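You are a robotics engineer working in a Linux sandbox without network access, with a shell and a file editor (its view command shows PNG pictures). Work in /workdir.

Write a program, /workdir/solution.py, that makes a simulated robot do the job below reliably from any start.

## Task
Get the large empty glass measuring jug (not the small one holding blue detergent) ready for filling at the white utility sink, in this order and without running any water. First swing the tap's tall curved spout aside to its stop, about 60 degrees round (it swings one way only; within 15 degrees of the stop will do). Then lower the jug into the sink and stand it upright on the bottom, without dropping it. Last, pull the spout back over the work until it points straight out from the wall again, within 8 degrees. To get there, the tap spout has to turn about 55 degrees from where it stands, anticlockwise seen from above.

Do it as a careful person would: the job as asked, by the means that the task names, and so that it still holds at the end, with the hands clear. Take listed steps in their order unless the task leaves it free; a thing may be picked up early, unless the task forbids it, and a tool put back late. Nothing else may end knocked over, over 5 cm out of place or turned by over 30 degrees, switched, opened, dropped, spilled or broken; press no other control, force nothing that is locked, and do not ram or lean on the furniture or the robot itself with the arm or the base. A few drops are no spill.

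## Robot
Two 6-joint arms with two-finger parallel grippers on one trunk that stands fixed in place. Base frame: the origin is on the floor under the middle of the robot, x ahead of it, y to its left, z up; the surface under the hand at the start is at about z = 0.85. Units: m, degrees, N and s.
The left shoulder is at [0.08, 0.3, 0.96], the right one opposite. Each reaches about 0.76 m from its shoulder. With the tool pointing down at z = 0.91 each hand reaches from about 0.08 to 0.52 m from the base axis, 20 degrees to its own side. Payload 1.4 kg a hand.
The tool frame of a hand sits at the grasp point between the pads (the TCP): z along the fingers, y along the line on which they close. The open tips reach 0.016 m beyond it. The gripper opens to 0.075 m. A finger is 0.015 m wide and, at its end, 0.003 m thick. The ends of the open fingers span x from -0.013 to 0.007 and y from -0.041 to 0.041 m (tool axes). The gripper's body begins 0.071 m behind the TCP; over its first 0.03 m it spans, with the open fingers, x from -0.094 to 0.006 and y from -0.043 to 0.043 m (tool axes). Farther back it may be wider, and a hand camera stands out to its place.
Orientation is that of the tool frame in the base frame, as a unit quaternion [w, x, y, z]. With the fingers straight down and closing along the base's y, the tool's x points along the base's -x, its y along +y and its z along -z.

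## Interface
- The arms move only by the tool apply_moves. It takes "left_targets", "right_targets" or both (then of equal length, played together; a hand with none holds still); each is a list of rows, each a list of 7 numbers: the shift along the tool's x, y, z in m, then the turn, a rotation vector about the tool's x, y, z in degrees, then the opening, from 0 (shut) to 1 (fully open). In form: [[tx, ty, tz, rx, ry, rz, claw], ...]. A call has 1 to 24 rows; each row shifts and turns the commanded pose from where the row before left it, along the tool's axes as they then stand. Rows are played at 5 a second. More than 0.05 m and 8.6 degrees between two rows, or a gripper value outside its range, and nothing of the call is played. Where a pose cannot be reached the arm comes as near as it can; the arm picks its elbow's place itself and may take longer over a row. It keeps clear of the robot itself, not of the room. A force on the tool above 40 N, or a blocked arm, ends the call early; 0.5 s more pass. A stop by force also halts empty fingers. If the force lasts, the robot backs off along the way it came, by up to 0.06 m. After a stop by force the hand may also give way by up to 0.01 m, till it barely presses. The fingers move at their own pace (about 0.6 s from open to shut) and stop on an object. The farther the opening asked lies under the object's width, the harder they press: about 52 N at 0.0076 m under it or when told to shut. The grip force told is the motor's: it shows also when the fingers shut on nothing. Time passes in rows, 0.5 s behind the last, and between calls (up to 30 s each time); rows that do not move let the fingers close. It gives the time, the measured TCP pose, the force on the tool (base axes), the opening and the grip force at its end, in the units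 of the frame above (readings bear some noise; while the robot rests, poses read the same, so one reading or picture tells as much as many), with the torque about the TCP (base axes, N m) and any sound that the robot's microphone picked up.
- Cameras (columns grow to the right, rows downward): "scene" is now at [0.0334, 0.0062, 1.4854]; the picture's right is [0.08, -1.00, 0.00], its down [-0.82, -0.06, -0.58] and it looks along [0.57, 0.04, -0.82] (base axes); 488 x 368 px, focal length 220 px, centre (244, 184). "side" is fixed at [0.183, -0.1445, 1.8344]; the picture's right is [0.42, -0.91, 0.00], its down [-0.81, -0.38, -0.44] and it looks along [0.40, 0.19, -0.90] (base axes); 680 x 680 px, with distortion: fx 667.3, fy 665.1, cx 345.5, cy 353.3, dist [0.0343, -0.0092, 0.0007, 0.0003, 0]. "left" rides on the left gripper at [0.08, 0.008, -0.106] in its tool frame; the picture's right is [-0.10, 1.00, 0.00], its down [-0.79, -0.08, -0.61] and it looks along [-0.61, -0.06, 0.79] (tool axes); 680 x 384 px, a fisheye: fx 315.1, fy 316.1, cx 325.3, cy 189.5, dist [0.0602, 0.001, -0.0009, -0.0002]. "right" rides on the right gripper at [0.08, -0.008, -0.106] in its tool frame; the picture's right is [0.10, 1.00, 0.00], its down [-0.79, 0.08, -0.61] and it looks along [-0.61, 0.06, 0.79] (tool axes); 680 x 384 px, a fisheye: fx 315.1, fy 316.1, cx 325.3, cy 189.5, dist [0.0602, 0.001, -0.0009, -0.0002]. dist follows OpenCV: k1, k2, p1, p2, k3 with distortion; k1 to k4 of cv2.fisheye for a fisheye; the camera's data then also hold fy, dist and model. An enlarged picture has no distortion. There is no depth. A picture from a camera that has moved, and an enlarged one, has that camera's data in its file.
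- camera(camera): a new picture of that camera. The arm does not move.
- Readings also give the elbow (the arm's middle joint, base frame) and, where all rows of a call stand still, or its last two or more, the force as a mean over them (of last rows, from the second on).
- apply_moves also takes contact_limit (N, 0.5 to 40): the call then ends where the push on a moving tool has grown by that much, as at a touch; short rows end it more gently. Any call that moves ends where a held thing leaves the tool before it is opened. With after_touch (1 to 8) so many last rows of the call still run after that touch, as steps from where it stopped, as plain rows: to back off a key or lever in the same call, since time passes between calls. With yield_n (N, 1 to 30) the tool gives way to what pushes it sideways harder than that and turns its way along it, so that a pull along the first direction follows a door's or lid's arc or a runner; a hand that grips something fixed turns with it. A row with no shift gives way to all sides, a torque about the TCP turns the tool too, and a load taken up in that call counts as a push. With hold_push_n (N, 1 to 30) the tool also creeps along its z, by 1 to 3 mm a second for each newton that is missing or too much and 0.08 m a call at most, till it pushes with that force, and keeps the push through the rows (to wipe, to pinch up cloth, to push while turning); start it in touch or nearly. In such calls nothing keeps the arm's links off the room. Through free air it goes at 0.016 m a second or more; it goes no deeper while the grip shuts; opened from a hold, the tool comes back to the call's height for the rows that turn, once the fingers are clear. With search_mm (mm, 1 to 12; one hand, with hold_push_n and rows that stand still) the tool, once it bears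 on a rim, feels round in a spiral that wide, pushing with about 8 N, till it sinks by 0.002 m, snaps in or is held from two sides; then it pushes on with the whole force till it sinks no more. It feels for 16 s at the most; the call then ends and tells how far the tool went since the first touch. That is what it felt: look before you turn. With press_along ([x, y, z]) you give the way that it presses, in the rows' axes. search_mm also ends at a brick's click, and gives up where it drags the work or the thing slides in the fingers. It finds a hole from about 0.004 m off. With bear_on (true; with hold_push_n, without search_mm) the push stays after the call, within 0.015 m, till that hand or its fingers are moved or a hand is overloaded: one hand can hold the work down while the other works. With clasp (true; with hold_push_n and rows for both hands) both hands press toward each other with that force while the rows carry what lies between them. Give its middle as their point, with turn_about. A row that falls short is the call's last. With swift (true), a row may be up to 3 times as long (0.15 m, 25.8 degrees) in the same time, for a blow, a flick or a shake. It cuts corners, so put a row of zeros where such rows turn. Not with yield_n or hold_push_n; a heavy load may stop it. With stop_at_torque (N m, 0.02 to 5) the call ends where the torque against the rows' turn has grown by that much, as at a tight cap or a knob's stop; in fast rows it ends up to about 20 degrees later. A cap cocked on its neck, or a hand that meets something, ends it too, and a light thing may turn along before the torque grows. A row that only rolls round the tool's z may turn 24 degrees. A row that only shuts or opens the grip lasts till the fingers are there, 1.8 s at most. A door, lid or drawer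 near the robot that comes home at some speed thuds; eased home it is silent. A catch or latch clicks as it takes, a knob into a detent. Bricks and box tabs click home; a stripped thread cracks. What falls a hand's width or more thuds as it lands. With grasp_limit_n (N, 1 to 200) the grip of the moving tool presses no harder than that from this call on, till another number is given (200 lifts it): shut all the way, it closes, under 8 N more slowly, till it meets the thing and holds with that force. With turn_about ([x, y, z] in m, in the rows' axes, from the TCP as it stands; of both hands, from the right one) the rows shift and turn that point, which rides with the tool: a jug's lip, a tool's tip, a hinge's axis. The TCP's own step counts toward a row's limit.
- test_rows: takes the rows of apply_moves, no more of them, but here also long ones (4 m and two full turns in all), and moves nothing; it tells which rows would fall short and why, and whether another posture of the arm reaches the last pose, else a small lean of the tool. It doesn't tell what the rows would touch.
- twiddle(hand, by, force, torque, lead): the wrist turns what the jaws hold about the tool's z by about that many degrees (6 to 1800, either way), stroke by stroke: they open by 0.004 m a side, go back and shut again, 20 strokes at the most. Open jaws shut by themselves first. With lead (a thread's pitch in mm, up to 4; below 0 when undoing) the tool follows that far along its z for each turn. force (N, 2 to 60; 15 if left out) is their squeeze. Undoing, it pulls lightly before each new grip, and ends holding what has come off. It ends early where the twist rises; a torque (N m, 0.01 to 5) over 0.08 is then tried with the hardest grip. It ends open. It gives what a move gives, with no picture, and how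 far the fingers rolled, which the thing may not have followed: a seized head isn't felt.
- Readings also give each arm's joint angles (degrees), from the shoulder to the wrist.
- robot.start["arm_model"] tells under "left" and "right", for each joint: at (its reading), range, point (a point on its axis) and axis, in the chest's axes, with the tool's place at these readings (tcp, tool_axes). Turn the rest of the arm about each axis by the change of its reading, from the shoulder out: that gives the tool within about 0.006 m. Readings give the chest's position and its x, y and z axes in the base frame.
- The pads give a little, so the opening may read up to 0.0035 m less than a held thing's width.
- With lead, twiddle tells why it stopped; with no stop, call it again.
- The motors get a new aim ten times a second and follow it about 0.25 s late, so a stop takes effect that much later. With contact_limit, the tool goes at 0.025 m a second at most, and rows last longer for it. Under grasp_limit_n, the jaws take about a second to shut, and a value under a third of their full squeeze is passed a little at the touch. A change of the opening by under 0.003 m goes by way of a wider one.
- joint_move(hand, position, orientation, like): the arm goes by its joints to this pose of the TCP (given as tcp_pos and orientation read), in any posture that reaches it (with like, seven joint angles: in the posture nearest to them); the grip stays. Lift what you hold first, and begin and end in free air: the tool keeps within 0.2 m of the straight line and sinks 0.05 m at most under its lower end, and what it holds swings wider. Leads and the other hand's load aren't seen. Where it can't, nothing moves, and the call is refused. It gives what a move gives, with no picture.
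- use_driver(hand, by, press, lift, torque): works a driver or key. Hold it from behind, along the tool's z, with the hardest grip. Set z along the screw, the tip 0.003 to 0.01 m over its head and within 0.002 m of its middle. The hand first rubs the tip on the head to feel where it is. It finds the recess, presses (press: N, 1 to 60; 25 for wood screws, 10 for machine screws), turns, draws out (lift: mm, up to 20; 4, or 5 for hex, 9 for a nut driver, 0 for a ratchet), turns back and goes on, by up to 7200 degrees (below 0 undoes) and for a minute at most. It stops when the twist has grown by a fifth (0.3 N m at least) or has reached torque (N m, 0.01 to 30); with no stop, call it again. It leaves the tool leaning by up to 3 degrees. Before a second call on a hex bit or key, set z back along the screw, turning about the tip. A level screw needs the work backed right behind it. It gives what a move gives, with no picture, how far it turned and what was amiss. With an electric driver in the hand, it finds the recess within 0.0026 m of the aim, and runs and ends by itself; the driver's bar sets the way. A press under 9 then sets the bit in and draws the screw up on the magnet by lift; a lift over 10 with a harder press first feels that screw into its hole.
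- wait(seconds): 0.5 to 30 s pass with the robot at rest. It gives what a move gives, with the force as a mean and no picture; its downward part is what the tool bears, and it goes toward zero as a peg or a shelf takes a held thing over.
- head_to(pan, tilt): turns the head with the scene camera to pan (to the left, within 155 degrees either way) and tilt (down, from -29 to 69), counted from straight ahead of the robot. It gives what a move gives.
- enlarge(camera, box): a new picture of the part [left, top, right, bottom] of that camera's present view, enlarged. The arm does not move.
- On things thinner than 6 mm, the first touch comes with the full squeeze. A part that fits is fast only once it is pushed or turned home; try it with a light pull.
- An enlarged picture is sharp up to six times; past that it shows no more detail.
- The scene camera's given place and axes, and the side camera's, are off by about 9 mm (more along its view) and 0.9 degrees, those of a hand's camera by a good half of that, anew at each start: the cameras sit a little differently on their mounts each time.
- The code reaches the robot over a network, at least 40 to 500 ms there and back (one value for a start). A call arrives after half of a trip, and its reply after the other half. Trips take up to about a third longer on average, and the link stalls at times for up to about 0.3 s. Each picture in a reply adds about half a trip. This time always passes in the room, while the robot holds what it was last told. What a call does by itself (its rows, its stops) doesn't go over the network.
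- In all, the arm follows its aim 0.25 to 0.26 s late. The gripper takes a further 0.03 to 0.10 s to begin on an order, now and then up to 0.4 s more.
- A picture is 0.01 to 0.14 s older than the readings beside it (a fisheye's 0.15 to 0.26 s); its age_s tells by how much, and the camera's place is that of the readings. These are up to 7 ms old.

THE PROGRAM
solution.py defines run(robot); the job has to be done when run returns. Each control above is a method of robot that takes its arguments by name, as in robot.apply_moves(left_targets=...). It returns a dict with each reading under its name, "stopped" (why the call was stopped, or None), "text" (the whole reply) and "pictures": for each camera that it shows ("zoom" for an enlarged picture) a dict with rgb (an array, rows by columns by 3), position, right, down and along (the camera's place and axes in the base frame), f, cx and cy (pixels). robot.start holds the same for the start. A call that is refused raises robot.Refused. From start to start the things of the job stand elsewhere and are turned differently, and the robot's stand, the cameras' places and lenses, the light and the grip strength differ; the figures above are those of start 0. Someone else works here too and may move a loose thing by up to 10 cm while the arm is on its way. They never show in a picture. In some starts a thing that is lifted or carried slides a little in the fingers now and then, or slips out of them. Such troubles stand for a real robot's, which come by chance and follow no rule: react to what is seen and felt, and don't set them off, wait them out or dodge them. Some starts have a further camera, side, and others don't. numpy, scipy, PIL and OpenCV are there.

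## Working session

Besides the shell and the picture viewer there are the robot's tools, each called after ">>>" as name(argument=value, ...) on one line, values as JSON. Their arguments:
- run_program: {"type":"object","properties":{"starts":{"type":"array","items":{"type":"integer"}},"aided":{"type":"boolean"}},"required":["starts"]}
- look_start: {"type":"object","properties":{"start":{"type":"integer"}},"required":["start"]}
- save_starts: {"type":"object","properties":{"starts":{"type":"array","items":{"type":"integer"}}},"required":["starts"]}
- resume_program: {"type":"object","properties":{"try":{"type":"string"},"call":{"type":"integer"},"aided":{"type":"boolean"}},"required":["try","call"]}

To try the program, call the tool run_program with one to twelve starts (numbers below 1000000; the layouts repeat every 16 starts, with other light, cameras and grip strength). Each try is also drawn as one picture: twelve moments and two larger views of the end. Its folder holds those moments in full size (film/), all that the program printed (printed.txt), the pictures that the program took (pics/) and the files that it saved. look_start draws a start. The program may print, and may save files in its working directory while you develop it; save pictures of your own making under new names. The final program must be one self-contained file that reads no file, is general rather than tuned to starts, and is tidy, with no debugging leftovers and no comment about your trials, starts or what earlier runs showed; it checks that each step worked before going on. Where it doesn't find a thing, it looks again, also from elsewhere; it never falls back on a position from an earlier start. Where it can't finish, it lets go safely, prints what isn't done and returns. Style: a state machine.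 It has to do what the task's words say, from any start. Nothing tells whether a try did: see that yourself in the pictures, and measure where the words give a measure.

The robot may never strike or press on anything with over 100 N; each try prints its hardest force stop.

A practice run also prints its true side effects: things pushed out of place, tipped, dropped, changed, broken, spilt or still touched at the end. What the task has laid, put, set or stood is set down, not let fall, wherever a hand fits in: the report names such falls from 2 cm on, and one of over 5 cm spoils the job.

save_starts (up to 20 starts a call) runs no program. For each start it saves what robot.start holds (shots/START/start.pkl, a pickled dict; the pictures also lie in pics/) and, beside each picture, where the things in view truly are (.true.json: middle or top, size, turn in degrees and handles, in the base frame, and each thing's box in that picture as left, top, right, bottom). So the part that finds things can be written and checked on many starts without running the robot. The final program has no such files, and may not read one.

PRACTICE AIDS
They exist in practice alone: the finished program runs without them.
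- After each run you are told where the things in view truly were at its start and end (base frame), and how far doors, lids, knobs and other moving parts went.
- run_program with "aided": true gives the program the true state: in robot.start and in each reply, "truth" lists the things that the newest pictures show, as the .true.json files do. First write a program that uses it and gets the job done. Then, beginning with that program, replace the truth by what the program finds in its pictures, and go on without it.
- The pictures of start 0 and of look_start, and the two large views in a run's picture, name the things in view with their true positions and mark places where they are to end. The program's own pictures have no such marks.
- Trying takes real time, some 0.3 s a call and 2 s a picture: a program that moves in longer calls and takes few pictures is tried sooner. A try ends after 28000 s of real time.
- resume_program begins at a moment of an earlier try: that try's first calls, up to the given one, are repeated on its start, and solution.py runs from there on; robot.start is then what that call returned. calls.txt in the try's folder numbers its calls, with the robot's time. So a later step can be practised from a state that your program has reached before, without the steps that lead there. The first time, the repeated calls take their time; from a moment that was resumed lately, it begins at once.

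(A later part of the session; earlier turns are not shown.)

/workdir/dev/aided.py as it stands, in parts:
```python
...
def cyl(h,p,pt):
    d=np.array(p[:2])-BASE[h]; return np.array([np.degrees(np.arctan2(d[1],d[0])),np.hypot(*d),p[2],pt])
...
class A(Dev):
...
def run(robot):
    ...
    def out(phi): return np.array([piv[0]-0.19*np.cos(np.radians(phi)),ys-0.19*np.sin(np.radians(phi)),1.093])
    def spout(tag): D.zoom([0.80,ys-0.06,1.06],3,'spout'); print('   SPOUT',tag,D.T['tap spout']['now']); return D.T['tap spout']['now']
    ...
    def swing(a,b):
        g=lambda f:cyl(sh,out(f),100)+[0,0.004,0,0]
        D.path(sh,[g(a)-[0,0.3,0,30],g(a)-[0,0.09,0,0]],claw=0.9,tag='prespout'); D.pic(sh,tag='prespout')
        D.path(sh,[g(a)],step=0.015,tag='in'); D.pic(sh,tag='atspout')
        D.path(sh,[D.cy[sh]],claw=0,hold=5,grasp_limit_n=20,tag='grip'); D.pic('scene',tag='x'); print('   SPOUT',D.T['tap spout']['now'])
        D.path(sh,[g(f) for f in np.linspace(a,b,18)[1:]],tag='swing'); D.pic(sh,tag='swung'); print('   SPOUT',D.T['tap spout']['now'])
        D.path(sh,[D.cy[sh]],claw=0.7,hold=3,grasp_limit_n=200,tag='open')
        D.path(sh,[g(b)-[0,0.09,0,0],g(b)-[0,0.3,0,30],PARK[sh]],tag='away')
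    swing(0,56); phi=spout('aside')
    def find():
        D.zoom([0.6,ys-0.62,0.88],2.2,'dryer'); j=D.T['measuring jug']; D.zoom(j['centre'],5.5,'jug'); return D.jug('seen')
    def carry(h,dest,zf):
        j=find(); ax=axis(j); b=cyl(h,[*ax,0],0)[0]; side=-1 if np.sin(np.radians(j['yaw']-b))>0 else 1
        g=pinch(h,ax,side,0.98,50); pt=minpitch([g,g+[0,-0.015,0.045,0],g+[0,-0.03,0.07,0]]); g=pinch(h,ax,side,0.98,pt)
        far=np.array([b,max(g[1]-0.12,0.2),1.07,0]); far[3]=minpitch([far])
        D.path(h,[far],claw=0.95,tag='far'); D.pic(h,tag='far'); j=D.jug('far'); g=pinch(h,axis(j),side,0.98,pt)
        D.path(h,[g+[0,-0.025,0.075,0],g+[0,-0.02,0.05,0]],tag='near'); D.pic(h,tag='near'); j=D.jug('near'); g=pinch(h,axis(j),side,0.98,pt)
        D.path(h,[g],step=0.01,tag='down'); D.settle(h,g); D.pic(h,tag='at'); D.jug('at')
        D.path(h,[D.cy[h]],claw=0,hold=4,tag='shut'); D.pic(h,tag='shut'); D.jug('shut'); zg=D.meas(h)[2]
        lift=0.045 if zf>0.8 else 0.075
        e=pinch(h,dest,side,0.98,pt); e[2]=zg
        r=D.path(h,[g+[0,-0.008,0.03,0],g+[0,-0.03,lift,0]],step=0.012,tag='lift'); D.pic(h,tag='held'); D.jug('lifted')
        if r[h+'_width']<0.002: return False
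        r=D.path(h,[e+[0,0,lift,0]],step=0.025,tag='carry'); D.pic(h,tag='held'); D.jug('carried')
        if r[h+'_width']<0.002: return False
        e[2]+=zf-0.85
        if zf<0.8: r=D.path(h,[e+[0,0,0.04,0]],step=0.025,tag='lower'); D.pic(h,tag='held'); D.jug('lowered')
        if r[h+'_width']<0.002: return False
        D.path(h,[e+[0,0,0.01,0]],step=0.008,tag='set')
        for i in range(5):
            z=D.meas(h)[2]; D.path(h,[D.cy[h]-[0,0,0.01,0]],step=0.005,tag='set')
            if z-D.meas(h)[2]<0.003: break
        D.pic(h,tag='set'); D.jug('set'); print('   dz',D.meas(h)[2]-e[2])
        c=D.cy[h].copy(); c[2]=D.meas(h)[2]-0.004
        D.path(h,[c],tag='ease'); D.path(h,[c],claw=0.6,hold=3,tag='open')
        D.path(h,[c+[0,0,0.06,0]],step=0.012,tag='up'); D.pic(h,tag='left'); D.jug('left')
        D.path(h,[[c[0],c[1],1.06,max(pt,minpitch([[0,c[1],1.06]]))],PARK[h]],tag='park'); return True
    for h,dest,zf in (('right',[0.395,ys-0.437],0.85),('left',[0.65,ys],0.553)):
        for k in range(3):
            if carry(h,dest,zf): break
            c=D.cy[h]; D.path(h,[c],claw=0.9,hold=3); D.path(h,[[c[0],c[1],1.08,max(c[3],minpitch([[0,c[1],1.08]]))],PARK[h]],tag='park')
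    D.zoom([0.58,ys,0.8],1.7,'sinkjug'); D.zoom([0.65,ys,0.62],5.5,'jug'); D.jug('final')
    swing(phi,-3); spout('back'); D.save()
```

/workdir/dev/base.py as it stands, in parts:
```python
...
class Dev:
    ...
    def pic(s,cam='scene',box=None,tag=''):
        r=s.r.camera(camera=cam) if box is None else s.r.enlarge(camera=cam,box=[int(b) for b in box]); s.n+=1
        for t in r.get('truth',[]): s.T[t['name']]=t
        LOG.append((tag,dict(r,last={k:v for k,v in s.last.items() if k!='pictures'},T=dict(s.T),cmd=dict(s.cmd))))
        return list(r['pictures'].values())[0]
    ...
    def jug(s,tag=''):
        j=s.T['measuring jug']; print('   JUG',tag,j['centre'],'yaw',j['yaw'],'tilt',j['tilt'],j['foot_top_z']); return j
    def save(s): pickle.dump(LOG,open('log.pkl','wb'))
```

>>> run_program(starts=[13], aided=true)

```text
start 13: the program ran to its end; ended at 146 s after 90 calls; force stops 0; side effects: none; picture: runs/004_start13/film.png
truly, at the start (base frame, m): tap spout middle [0.795, 0.12, 1.13], turned to 0.0 degrees (shut 0.0, open 60.0); measuring jug middle [0.506, -0.323, 0.915], turned -136.0 degrees; utility sink middle [0.633, 0.12, 0.43], turned -90.0 degrees; tumble dryer water tank middle [0.398, -0.362, 0.768], slid to 0.0 (shut 0.0, open 0.2); tumble dryer program dial middle [0.316, -0.545, 0.776], turned to -0.0 degrees (shut 0.0, open 315.0); tumble dryer power button middle [0.324, -0.7, 0.76], slid to -0.0 (shut 0.0, open 0.002)
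truly, at the end (base frame, m): tap spout middle [0.795, 0.118, 1.13], turned to 1.3 degrees (shut 0.0, open 60.0); measuring jug middle [0.663, 0.097, 0.615], turned -73.0 degrees; utility sink middle [0.633, 0.12, 0.43], turned -90.0 degrees; tumble dryer program dial middle [0.316, -0.545, 0.776], turned to -0.0 degrees (shut 0.0, open 315.0); tumble dryer power button middle [0.324, -0.7, 0.76], slid to -0.0 (shut 0.0, open 0.002)
truly, parts that move: tap spout turns from 0 (shut) to 60 (open) degrees: 0 at the start, -1.3 to 49.4 on the way, 1.3 at the end; tumble dryer water tank slides from 0 (shut) to 200 (open) mm: 0 at the start, 0 to 0 on the way, 0 at the end; tumble dryer program dial turns from 0 (shut) to 315 (open) degrees: -0 at the start, -0 to -0 on the way, -0 at the end; tumble dryer power button slides from 0 (shut) to 2 (open) mm: -0 at the start, -0 to -0 on the way, -0 at the end; cold tap turns from 0 (shut) to 85 (open) degrees: -0 at the start, -0 to -0 on the way, -0 at the end; hot tap turns from 0 (shut) to 85 (open) degrees: 0 at the start, 0 to 0 on the way, 0 at the end; boost button slides from 0 (shut) to 3 (open) mm: -0 at the start, -0 to -0 on the way, -0 at the end

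   JUG shut [0.388, -0.347, 0.917] yaw -121.0 tilt 2 [0.849, 0.985]
60 lift l [-57.273   0.681   1.046  68.   ] err [ 0.036 -0.002 -0.029 -3.568] F [9.2, -13.6, 1.1] w 0.0063 50.7 t 89.2  []
   JUG lifted [0.368, -0.313, 0.952] yaw -121.0 tilt 3 [0.884, 1.02]
62 carry l [-12.689   0.627   1.054  68.   ] err [ 0.034 -0.005 -0.03  -4.59 ] F [1.6, -0.7, -2.9] w 0.0063 50.8 t 94.5  []
   JUG carried [0.653, 0.098, 0.966] yaw -76.0 tilt 4 [0.897, 1.035]
64 lower l [-12.689   0.627   0.723  68.   ] err [-0.051 -0.015 -0.017 -4.006] F [-5.2, 0.8, 3.0] w 0.0063 51.2 t 98.2  []
   JUG lowered [0.642, 0.101, 0.649] yaw -76.0 tilt 3 [0.581, 0.717]
66 set l [-12.689   0.627   0.693  68.   ] err [-0.014 -0.014 -0.016 -3.902] F [-6.7, 0.9, 3.4] w 0.0063 50.5 t 99.9  []
67 set l [-12.689   0.627   0.683  68.   ] err [ 0.017 -0.009 -0.011 -2.817] F [-3.5, 0.2, 1.4] w 0.0063 51.2 t 101.2  []
68 set l [-12.689   0.627   0.673  68.   ] err [ 0.009 -0.003 -0.002 -1.305] F [-3.1, -0.1, 3.0] w 0.0063 50.8 t 102.5  []
   JUG set [0.658, 0.098, 0.616] yaw -76.0 tilt 1 [0.55, 0.682]
   dz -0.011800000000000144
70 ease l [-12.689   0.627   0.667  68.   ] err [-0.035  0.     0.004 -0.483] F [-3.7, 1.3, 5.0] w 0.0063 51.1 t 103.5  []
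71 open l [-12.689   0.627   0.667  68.   ] err [-0.051  0.001  0.005 -0.167] F [-0.6, -0.1, 0.0] w 0.0456 0.0 t 105.8  []
72 up l [-12.689   0.627   0.727  68.   ] err [ 0.004 -0.    -0.006 -0.197] F [3.7, -1.4, -3.4] w 0.0456 0.2 t 107.5  []
   JUG left [0.663, 0.097, 0.615] yaw -73.0 tilt 0 [0.55, 0.68]
75 park l [ 0.    0.22  1.1  40.  ] err [-0.337  0.001 -0.002 -0.376] F [-0.4, -1.4, -3.4] w 0.0456 0.1 t 114.5  []
   JUG final [0.663, 0.097, 0.615] yaw -73.0 tilt 0 [0.55, 0.68]
79 prespout r [ 21.801   0.656   1.093 100.   ] err [ 0.047 -0.003  0.003 -0.793] F [-9.6, -3.9, -0.9] w 0.0675 0.1 t 123.0  []
81 in r [ 21.801   0.746   1.093 100.   ] err [ 0.157 -0.001  0.012  0.622] F [-9.0, -3.0, -0.5] w 0.0675 0.0 t 125.3  []
83 grip r [ 21.801   0.746   1.093 100.   ] err [-0.001 -0.001  0.01   0.595] F [-0.9, -0.9, 1.5] w 0.023 21.0 t 129.6  []
   SPOUT 48.4
85 swing r [ 34.599   0.761   1.093 100.   ] err [-0.928  0.002 -0.013 -1.052] F [11.7, 6.1, 0.7] w 0.0241 21.3 t 134.4  []
   SPOUT 0.7
87 open r [ 34.599   0.761   1.093 100.   ] err [-0.223  0.001 -0.01  -0.803] F [-2.9, -3.8, -2.2] w 0.0518 0.0 t 136.3  []
89 away r [-70.     0.28   1.1   40.  ] err [ 0.046  0.001 -0.002 -0.232] F [2.7, -1.1, 0.8] w 0.0518 0.1 t 145.6  []
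   SPOUT back 1.3
```

```bash
cd /workdir/runs/004_start13; head -42 printed.txt | cut -c1-170
```

```text
1  right cmd [ 0.3034 -0.2974  0.9442] err [-0.0006  0.0007 -0.0063] [-0.   0.7  0. ] F [-0.8, 0.1, -2.3] None w 0.075 0.1 t 1.0  []
2  right cmd [ 0.3034 -0.2974  1.0242] err [-0.0011  0.0001 -0.0059] [0.2 0.9 0.3] F [3.7, -0.7, 0.7] None w 0.075 0.0 t 2.4  []
3 park r [-70.     0.28   1.1   40.  ] err [-0.745 -0.004 -0.004 -0.825] F [0.1, 2.8, -3.9] w 0.075 0.1 t 6.5  []
4  left cmd [0.3964 0.3009 0.9449] err [-0.0017  0.0011 -0.0051] [0.  0.9 0.1] F [-0.6, -0.7, -1.9] None w 0.0749 0.0 t 7.7  []
5  left cmd [0.3964 0.3009 1.0249] err [ 0.0004  0.0015 -0.0047] [-0.2  0.7  0.1] F [2.0, 0.2, -1.6] None w 0.0749 0.1 t 9.0  []
6 park l [ 0.    0.22  1.1  40.  ] err [-0.412  0.003  0.002  0.857] F [1.0, 1.3, 2.7] w 0.0749 0.1 t 11.5  []
   SPOUT start 0.0
12 prespout r [ 33.986   0.665   1.093 100.   ] err [-0.068 -0.003  0.002 -0.232] F [-3.9, -2.7, 1.2] w 0.068 0.0 t 22.3  []
14 in r [ 33.986   0.755   1.093 100.   ] err [ 0.182 -0.001  0.001 -0.174] F [-8.7, -6.4, -0.8] w 0.068 0.1 t 24.5  []
16 grip r [ 33.986   0.755   1.093 100.   ] err [-0.045 -0.002  0.004  0.353] F [0.5, 0.4, 1.5] w 0.0235 17.9 t 28.8  []
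   SPOUT -1.3
18 swing r [ 20.375   0.758   1.093 100.   ] err [ 0.971 -0.002 -0.012 -2.142] F [-15.6, -4.2, -0.2] w 0.0231 22.2 t 33.1  []
   SPOUT 49.4
20 open r [ 20.375   0.758   1.093 100.   ] err [ 0.475 -0.002  0.    -0.283] F [3.4, 1.4, 0.9] w 0.0523 0.0 t 35.0  []
22 away r [-70.     0.28   1.1   40.  ] err [ 0.297 -0.001 -0.002 -0.343] F [0.8, 0.2, -3.2] w 0.0523 0.1 t 43.5  []
   SPOUT aside 49.4
   JUG seen [0.506, -0.323, 0.915] yaw -136.0 tilt 0 [0.85, 0.98]
26 far r [-0.957  0.343  1.07  35.   ] err [-0.187 -0.003  0.001 -0.45 ] F [-5.5, 0.6, -4.8] w 0.0714 0.0 t 47.8  []
   JUG far [0.506, -0.323, 0.915] yaw -136.0 tilt 0 [0.85, 0.98]
28 near r [ 4.758  0.443  1.01  35.   ] err [-0.416  0.001  0.008  0.898] F [4.0, 1.2, 3.1] w 0.0714 0.1 t 49.7  []
   JUG near [0.506, -0.323, 0.915] yaw -136.0 tilt 0 [0.85, 0.98]
30 down r [ 4.758  0.463  0.96  35.   ] err [-0.154  0.     0.007  0.571] F [1.0, -0.4, 1.4] w 0.0714 0.0 t 51.8  []
31 settle r [ 4.912  0.463  0.953 35.   ] err [-0.096  0.     0.007  0.568] F [-2.6, -0.7, 1.2] w 0.0714 0.0 t 52.7  []
   JUG at [0.506, -0.323, 0.915] yaw -136.0 tilt 0 [0.85, 0.98]
33 shut r [ 4.912  0.463  0.953 35.   ] err [-0.052 -0.     0.005  0.32 ] F [-1.9, 0.7, 0.1] w 0.0049 50.8 t 55.0  []
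   JUG shut [0.508, -0.323, 0.916] yaw -135.0 tilt 1 [0.85, 0.982]
35 lift r [ 4.758  0.433  1.004 35.   ] err [ 0.009 -0.001 -0.011 -2.074] F [4.3, 0.8, -0.9] w 0.0049 51.4 t 57.3  []
   JUG lifted [0.475, -0.325, 0.952] yaw -135.0 tilt 3 [0.883, 1.021]
37 carry r [ 4.977  0.336  1.003 35.   ] err [ 0.331  0.    -0.004 -1.694] F [6.1, -1.3, 0.2] w 0.0049 50.8 t 59.0  []
   JUG carried [0.38, -0.329, 0.956] yaw -135.0 tilt 2 [0.888, 1.024]
39 set r [ 4.977  0.336  0.968 35.   ] err [ 0.393 -0.005 -0.004 -2.197] F [1.5, -0.6, -0.5] w 0.0049 51.4 t 60.9  []
40 set r [ 4.977  0.336  0.958 35.   ] err [ 0.23  -0.001  0.001 -1.002] F [2.3, 0.7, 1.1] w 0.0049 50.5 t 62.2  []
41 set r [ 4.977  0.336  0.948 35.   ] err [0.274 0.003 0.01  0.342] F [1.8, -0.1, 6.6] w 0.0048 50.9 t 63.4  []
   JUG set [0.384, -0.329, 0.915] yaw -135.0 tilt 0 [0.85, 0.981]
   dz -9.999999999998899e-05
43 ease r [ 4.977  0.336  0.954 35.   ] err [0.363 0.003 0.004 0.341] F [-0.2, -0.6, 0.6] w 0.0048 51.0 t 64.5  []
44 open r [ 4.977  0.336  0.954 35.   ] err [0.286 0.002 0.004 0.227] F [-1.0, -0.4, -0.2] w 0.0447 0.2 t 66.4  []
45 up r [ 4.977  0.336  1.014 35.   ] err [ 0.284 -0.001 -0.003 -0.649] F [-1.9, -1.1, -3.0] w 0.0447 0.1 t 68.3  []
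   JUG left [0.384, -0.329, 0.915] yaw -135.0 tilt 0 [0.85, 0.98]
47 park r [-70.     0.28   1.1   40.  ] err [ 0.504  0.001  0.002 -0.148] F [1.3, -1.6, 0.2] w 0.0447 0.1 t 72.7  []
   JUG seen [0.384, -0.329, 0.915] yaw -135.0 tilt 0 [0.85, 0.98]
51 far l [-61.034   0.591   1.07   53.   ] err [-0.002 -0.002  0.004  0.218] F [-1.8, 3.8, -1.2] w 0.0711 0.0 t 79.5  []
```

View /workdir/runs/004_start13/film.png

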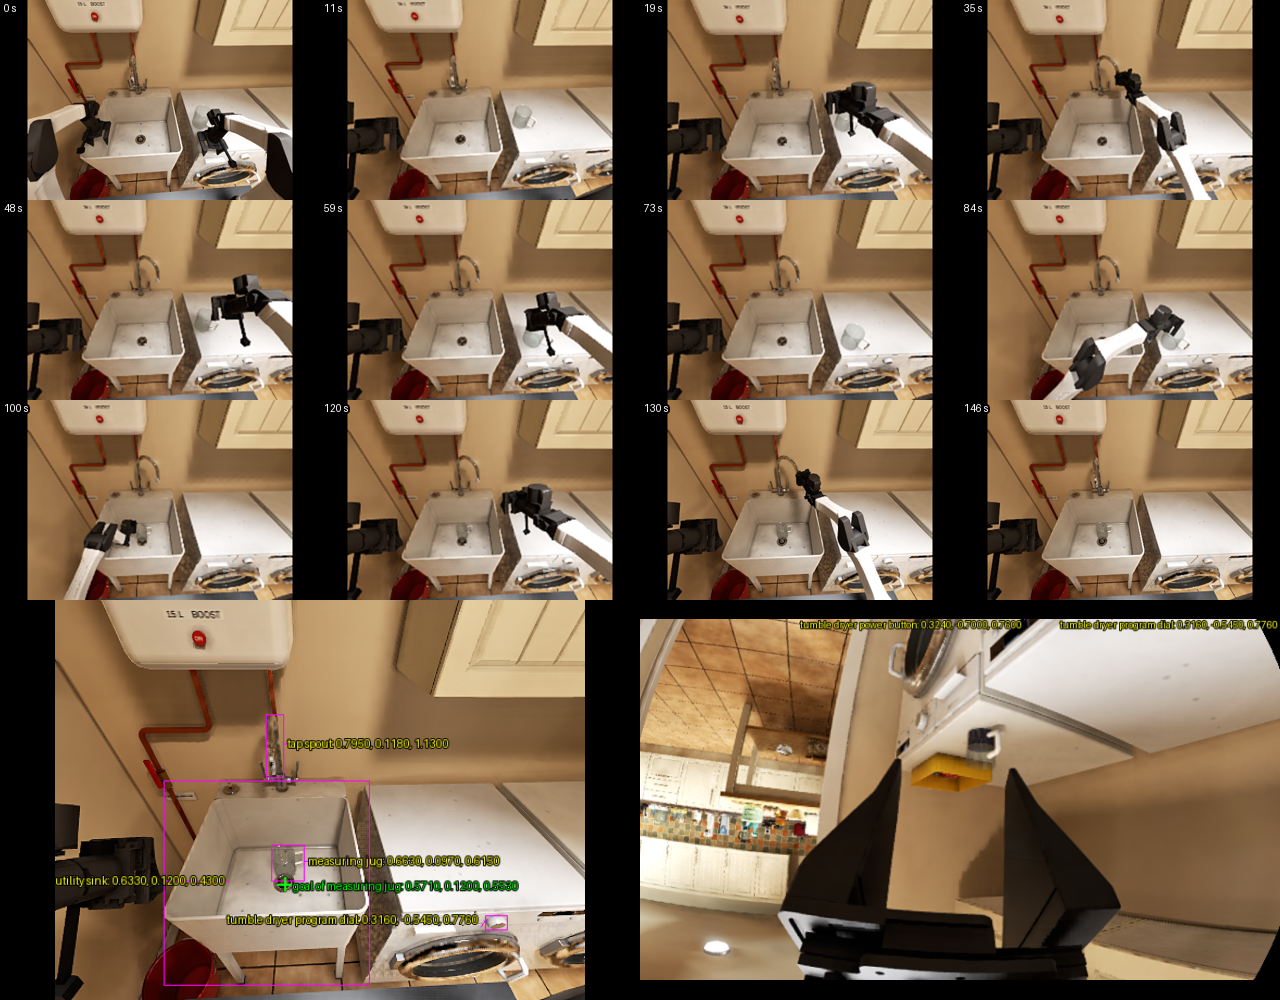

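```bash
cd /workdir && python3 - <<'EOF'
s=open('dev/aided.py').read()
s=s.replace("g=lambda f:cyl(sh,out(f),100)+[0,0.004,0,0]","g=lambda f:np.minimum(cyl(sh,out(f),103)+[0,0.004,-0.004,0],[999,0.767,9,999])")
s=s.replace("swing(0,56)","swing(0,63)").replace("swing(phi,-3)","swing(phi,-4)")
s=s.replace("; D.pic(sh,tag='prespout')","").replace("; D.pic(sh,tag='atspout')","").replace("D.pic('scene',tag='x'); print('   SPOUT',D.T['tap spout']['now'])","")
s=s.replace("D.pic(h,tag='shut'); D.jug('shut'); ","").replace("D.pic(h,tag='at'); D.jug('at')","")
s=s.replace("swing(phi,-4); spout('back'); D.save()","swing(phi,-4); spout('back'); D.save(); print('.'*50)")
open('dev/aided.py','w').write(s)
EOF
cat dev/kin.py dev/base.py dev/aided.py > solution.py; python3 -m py_compile solution.py
```

```text
(no output)
```

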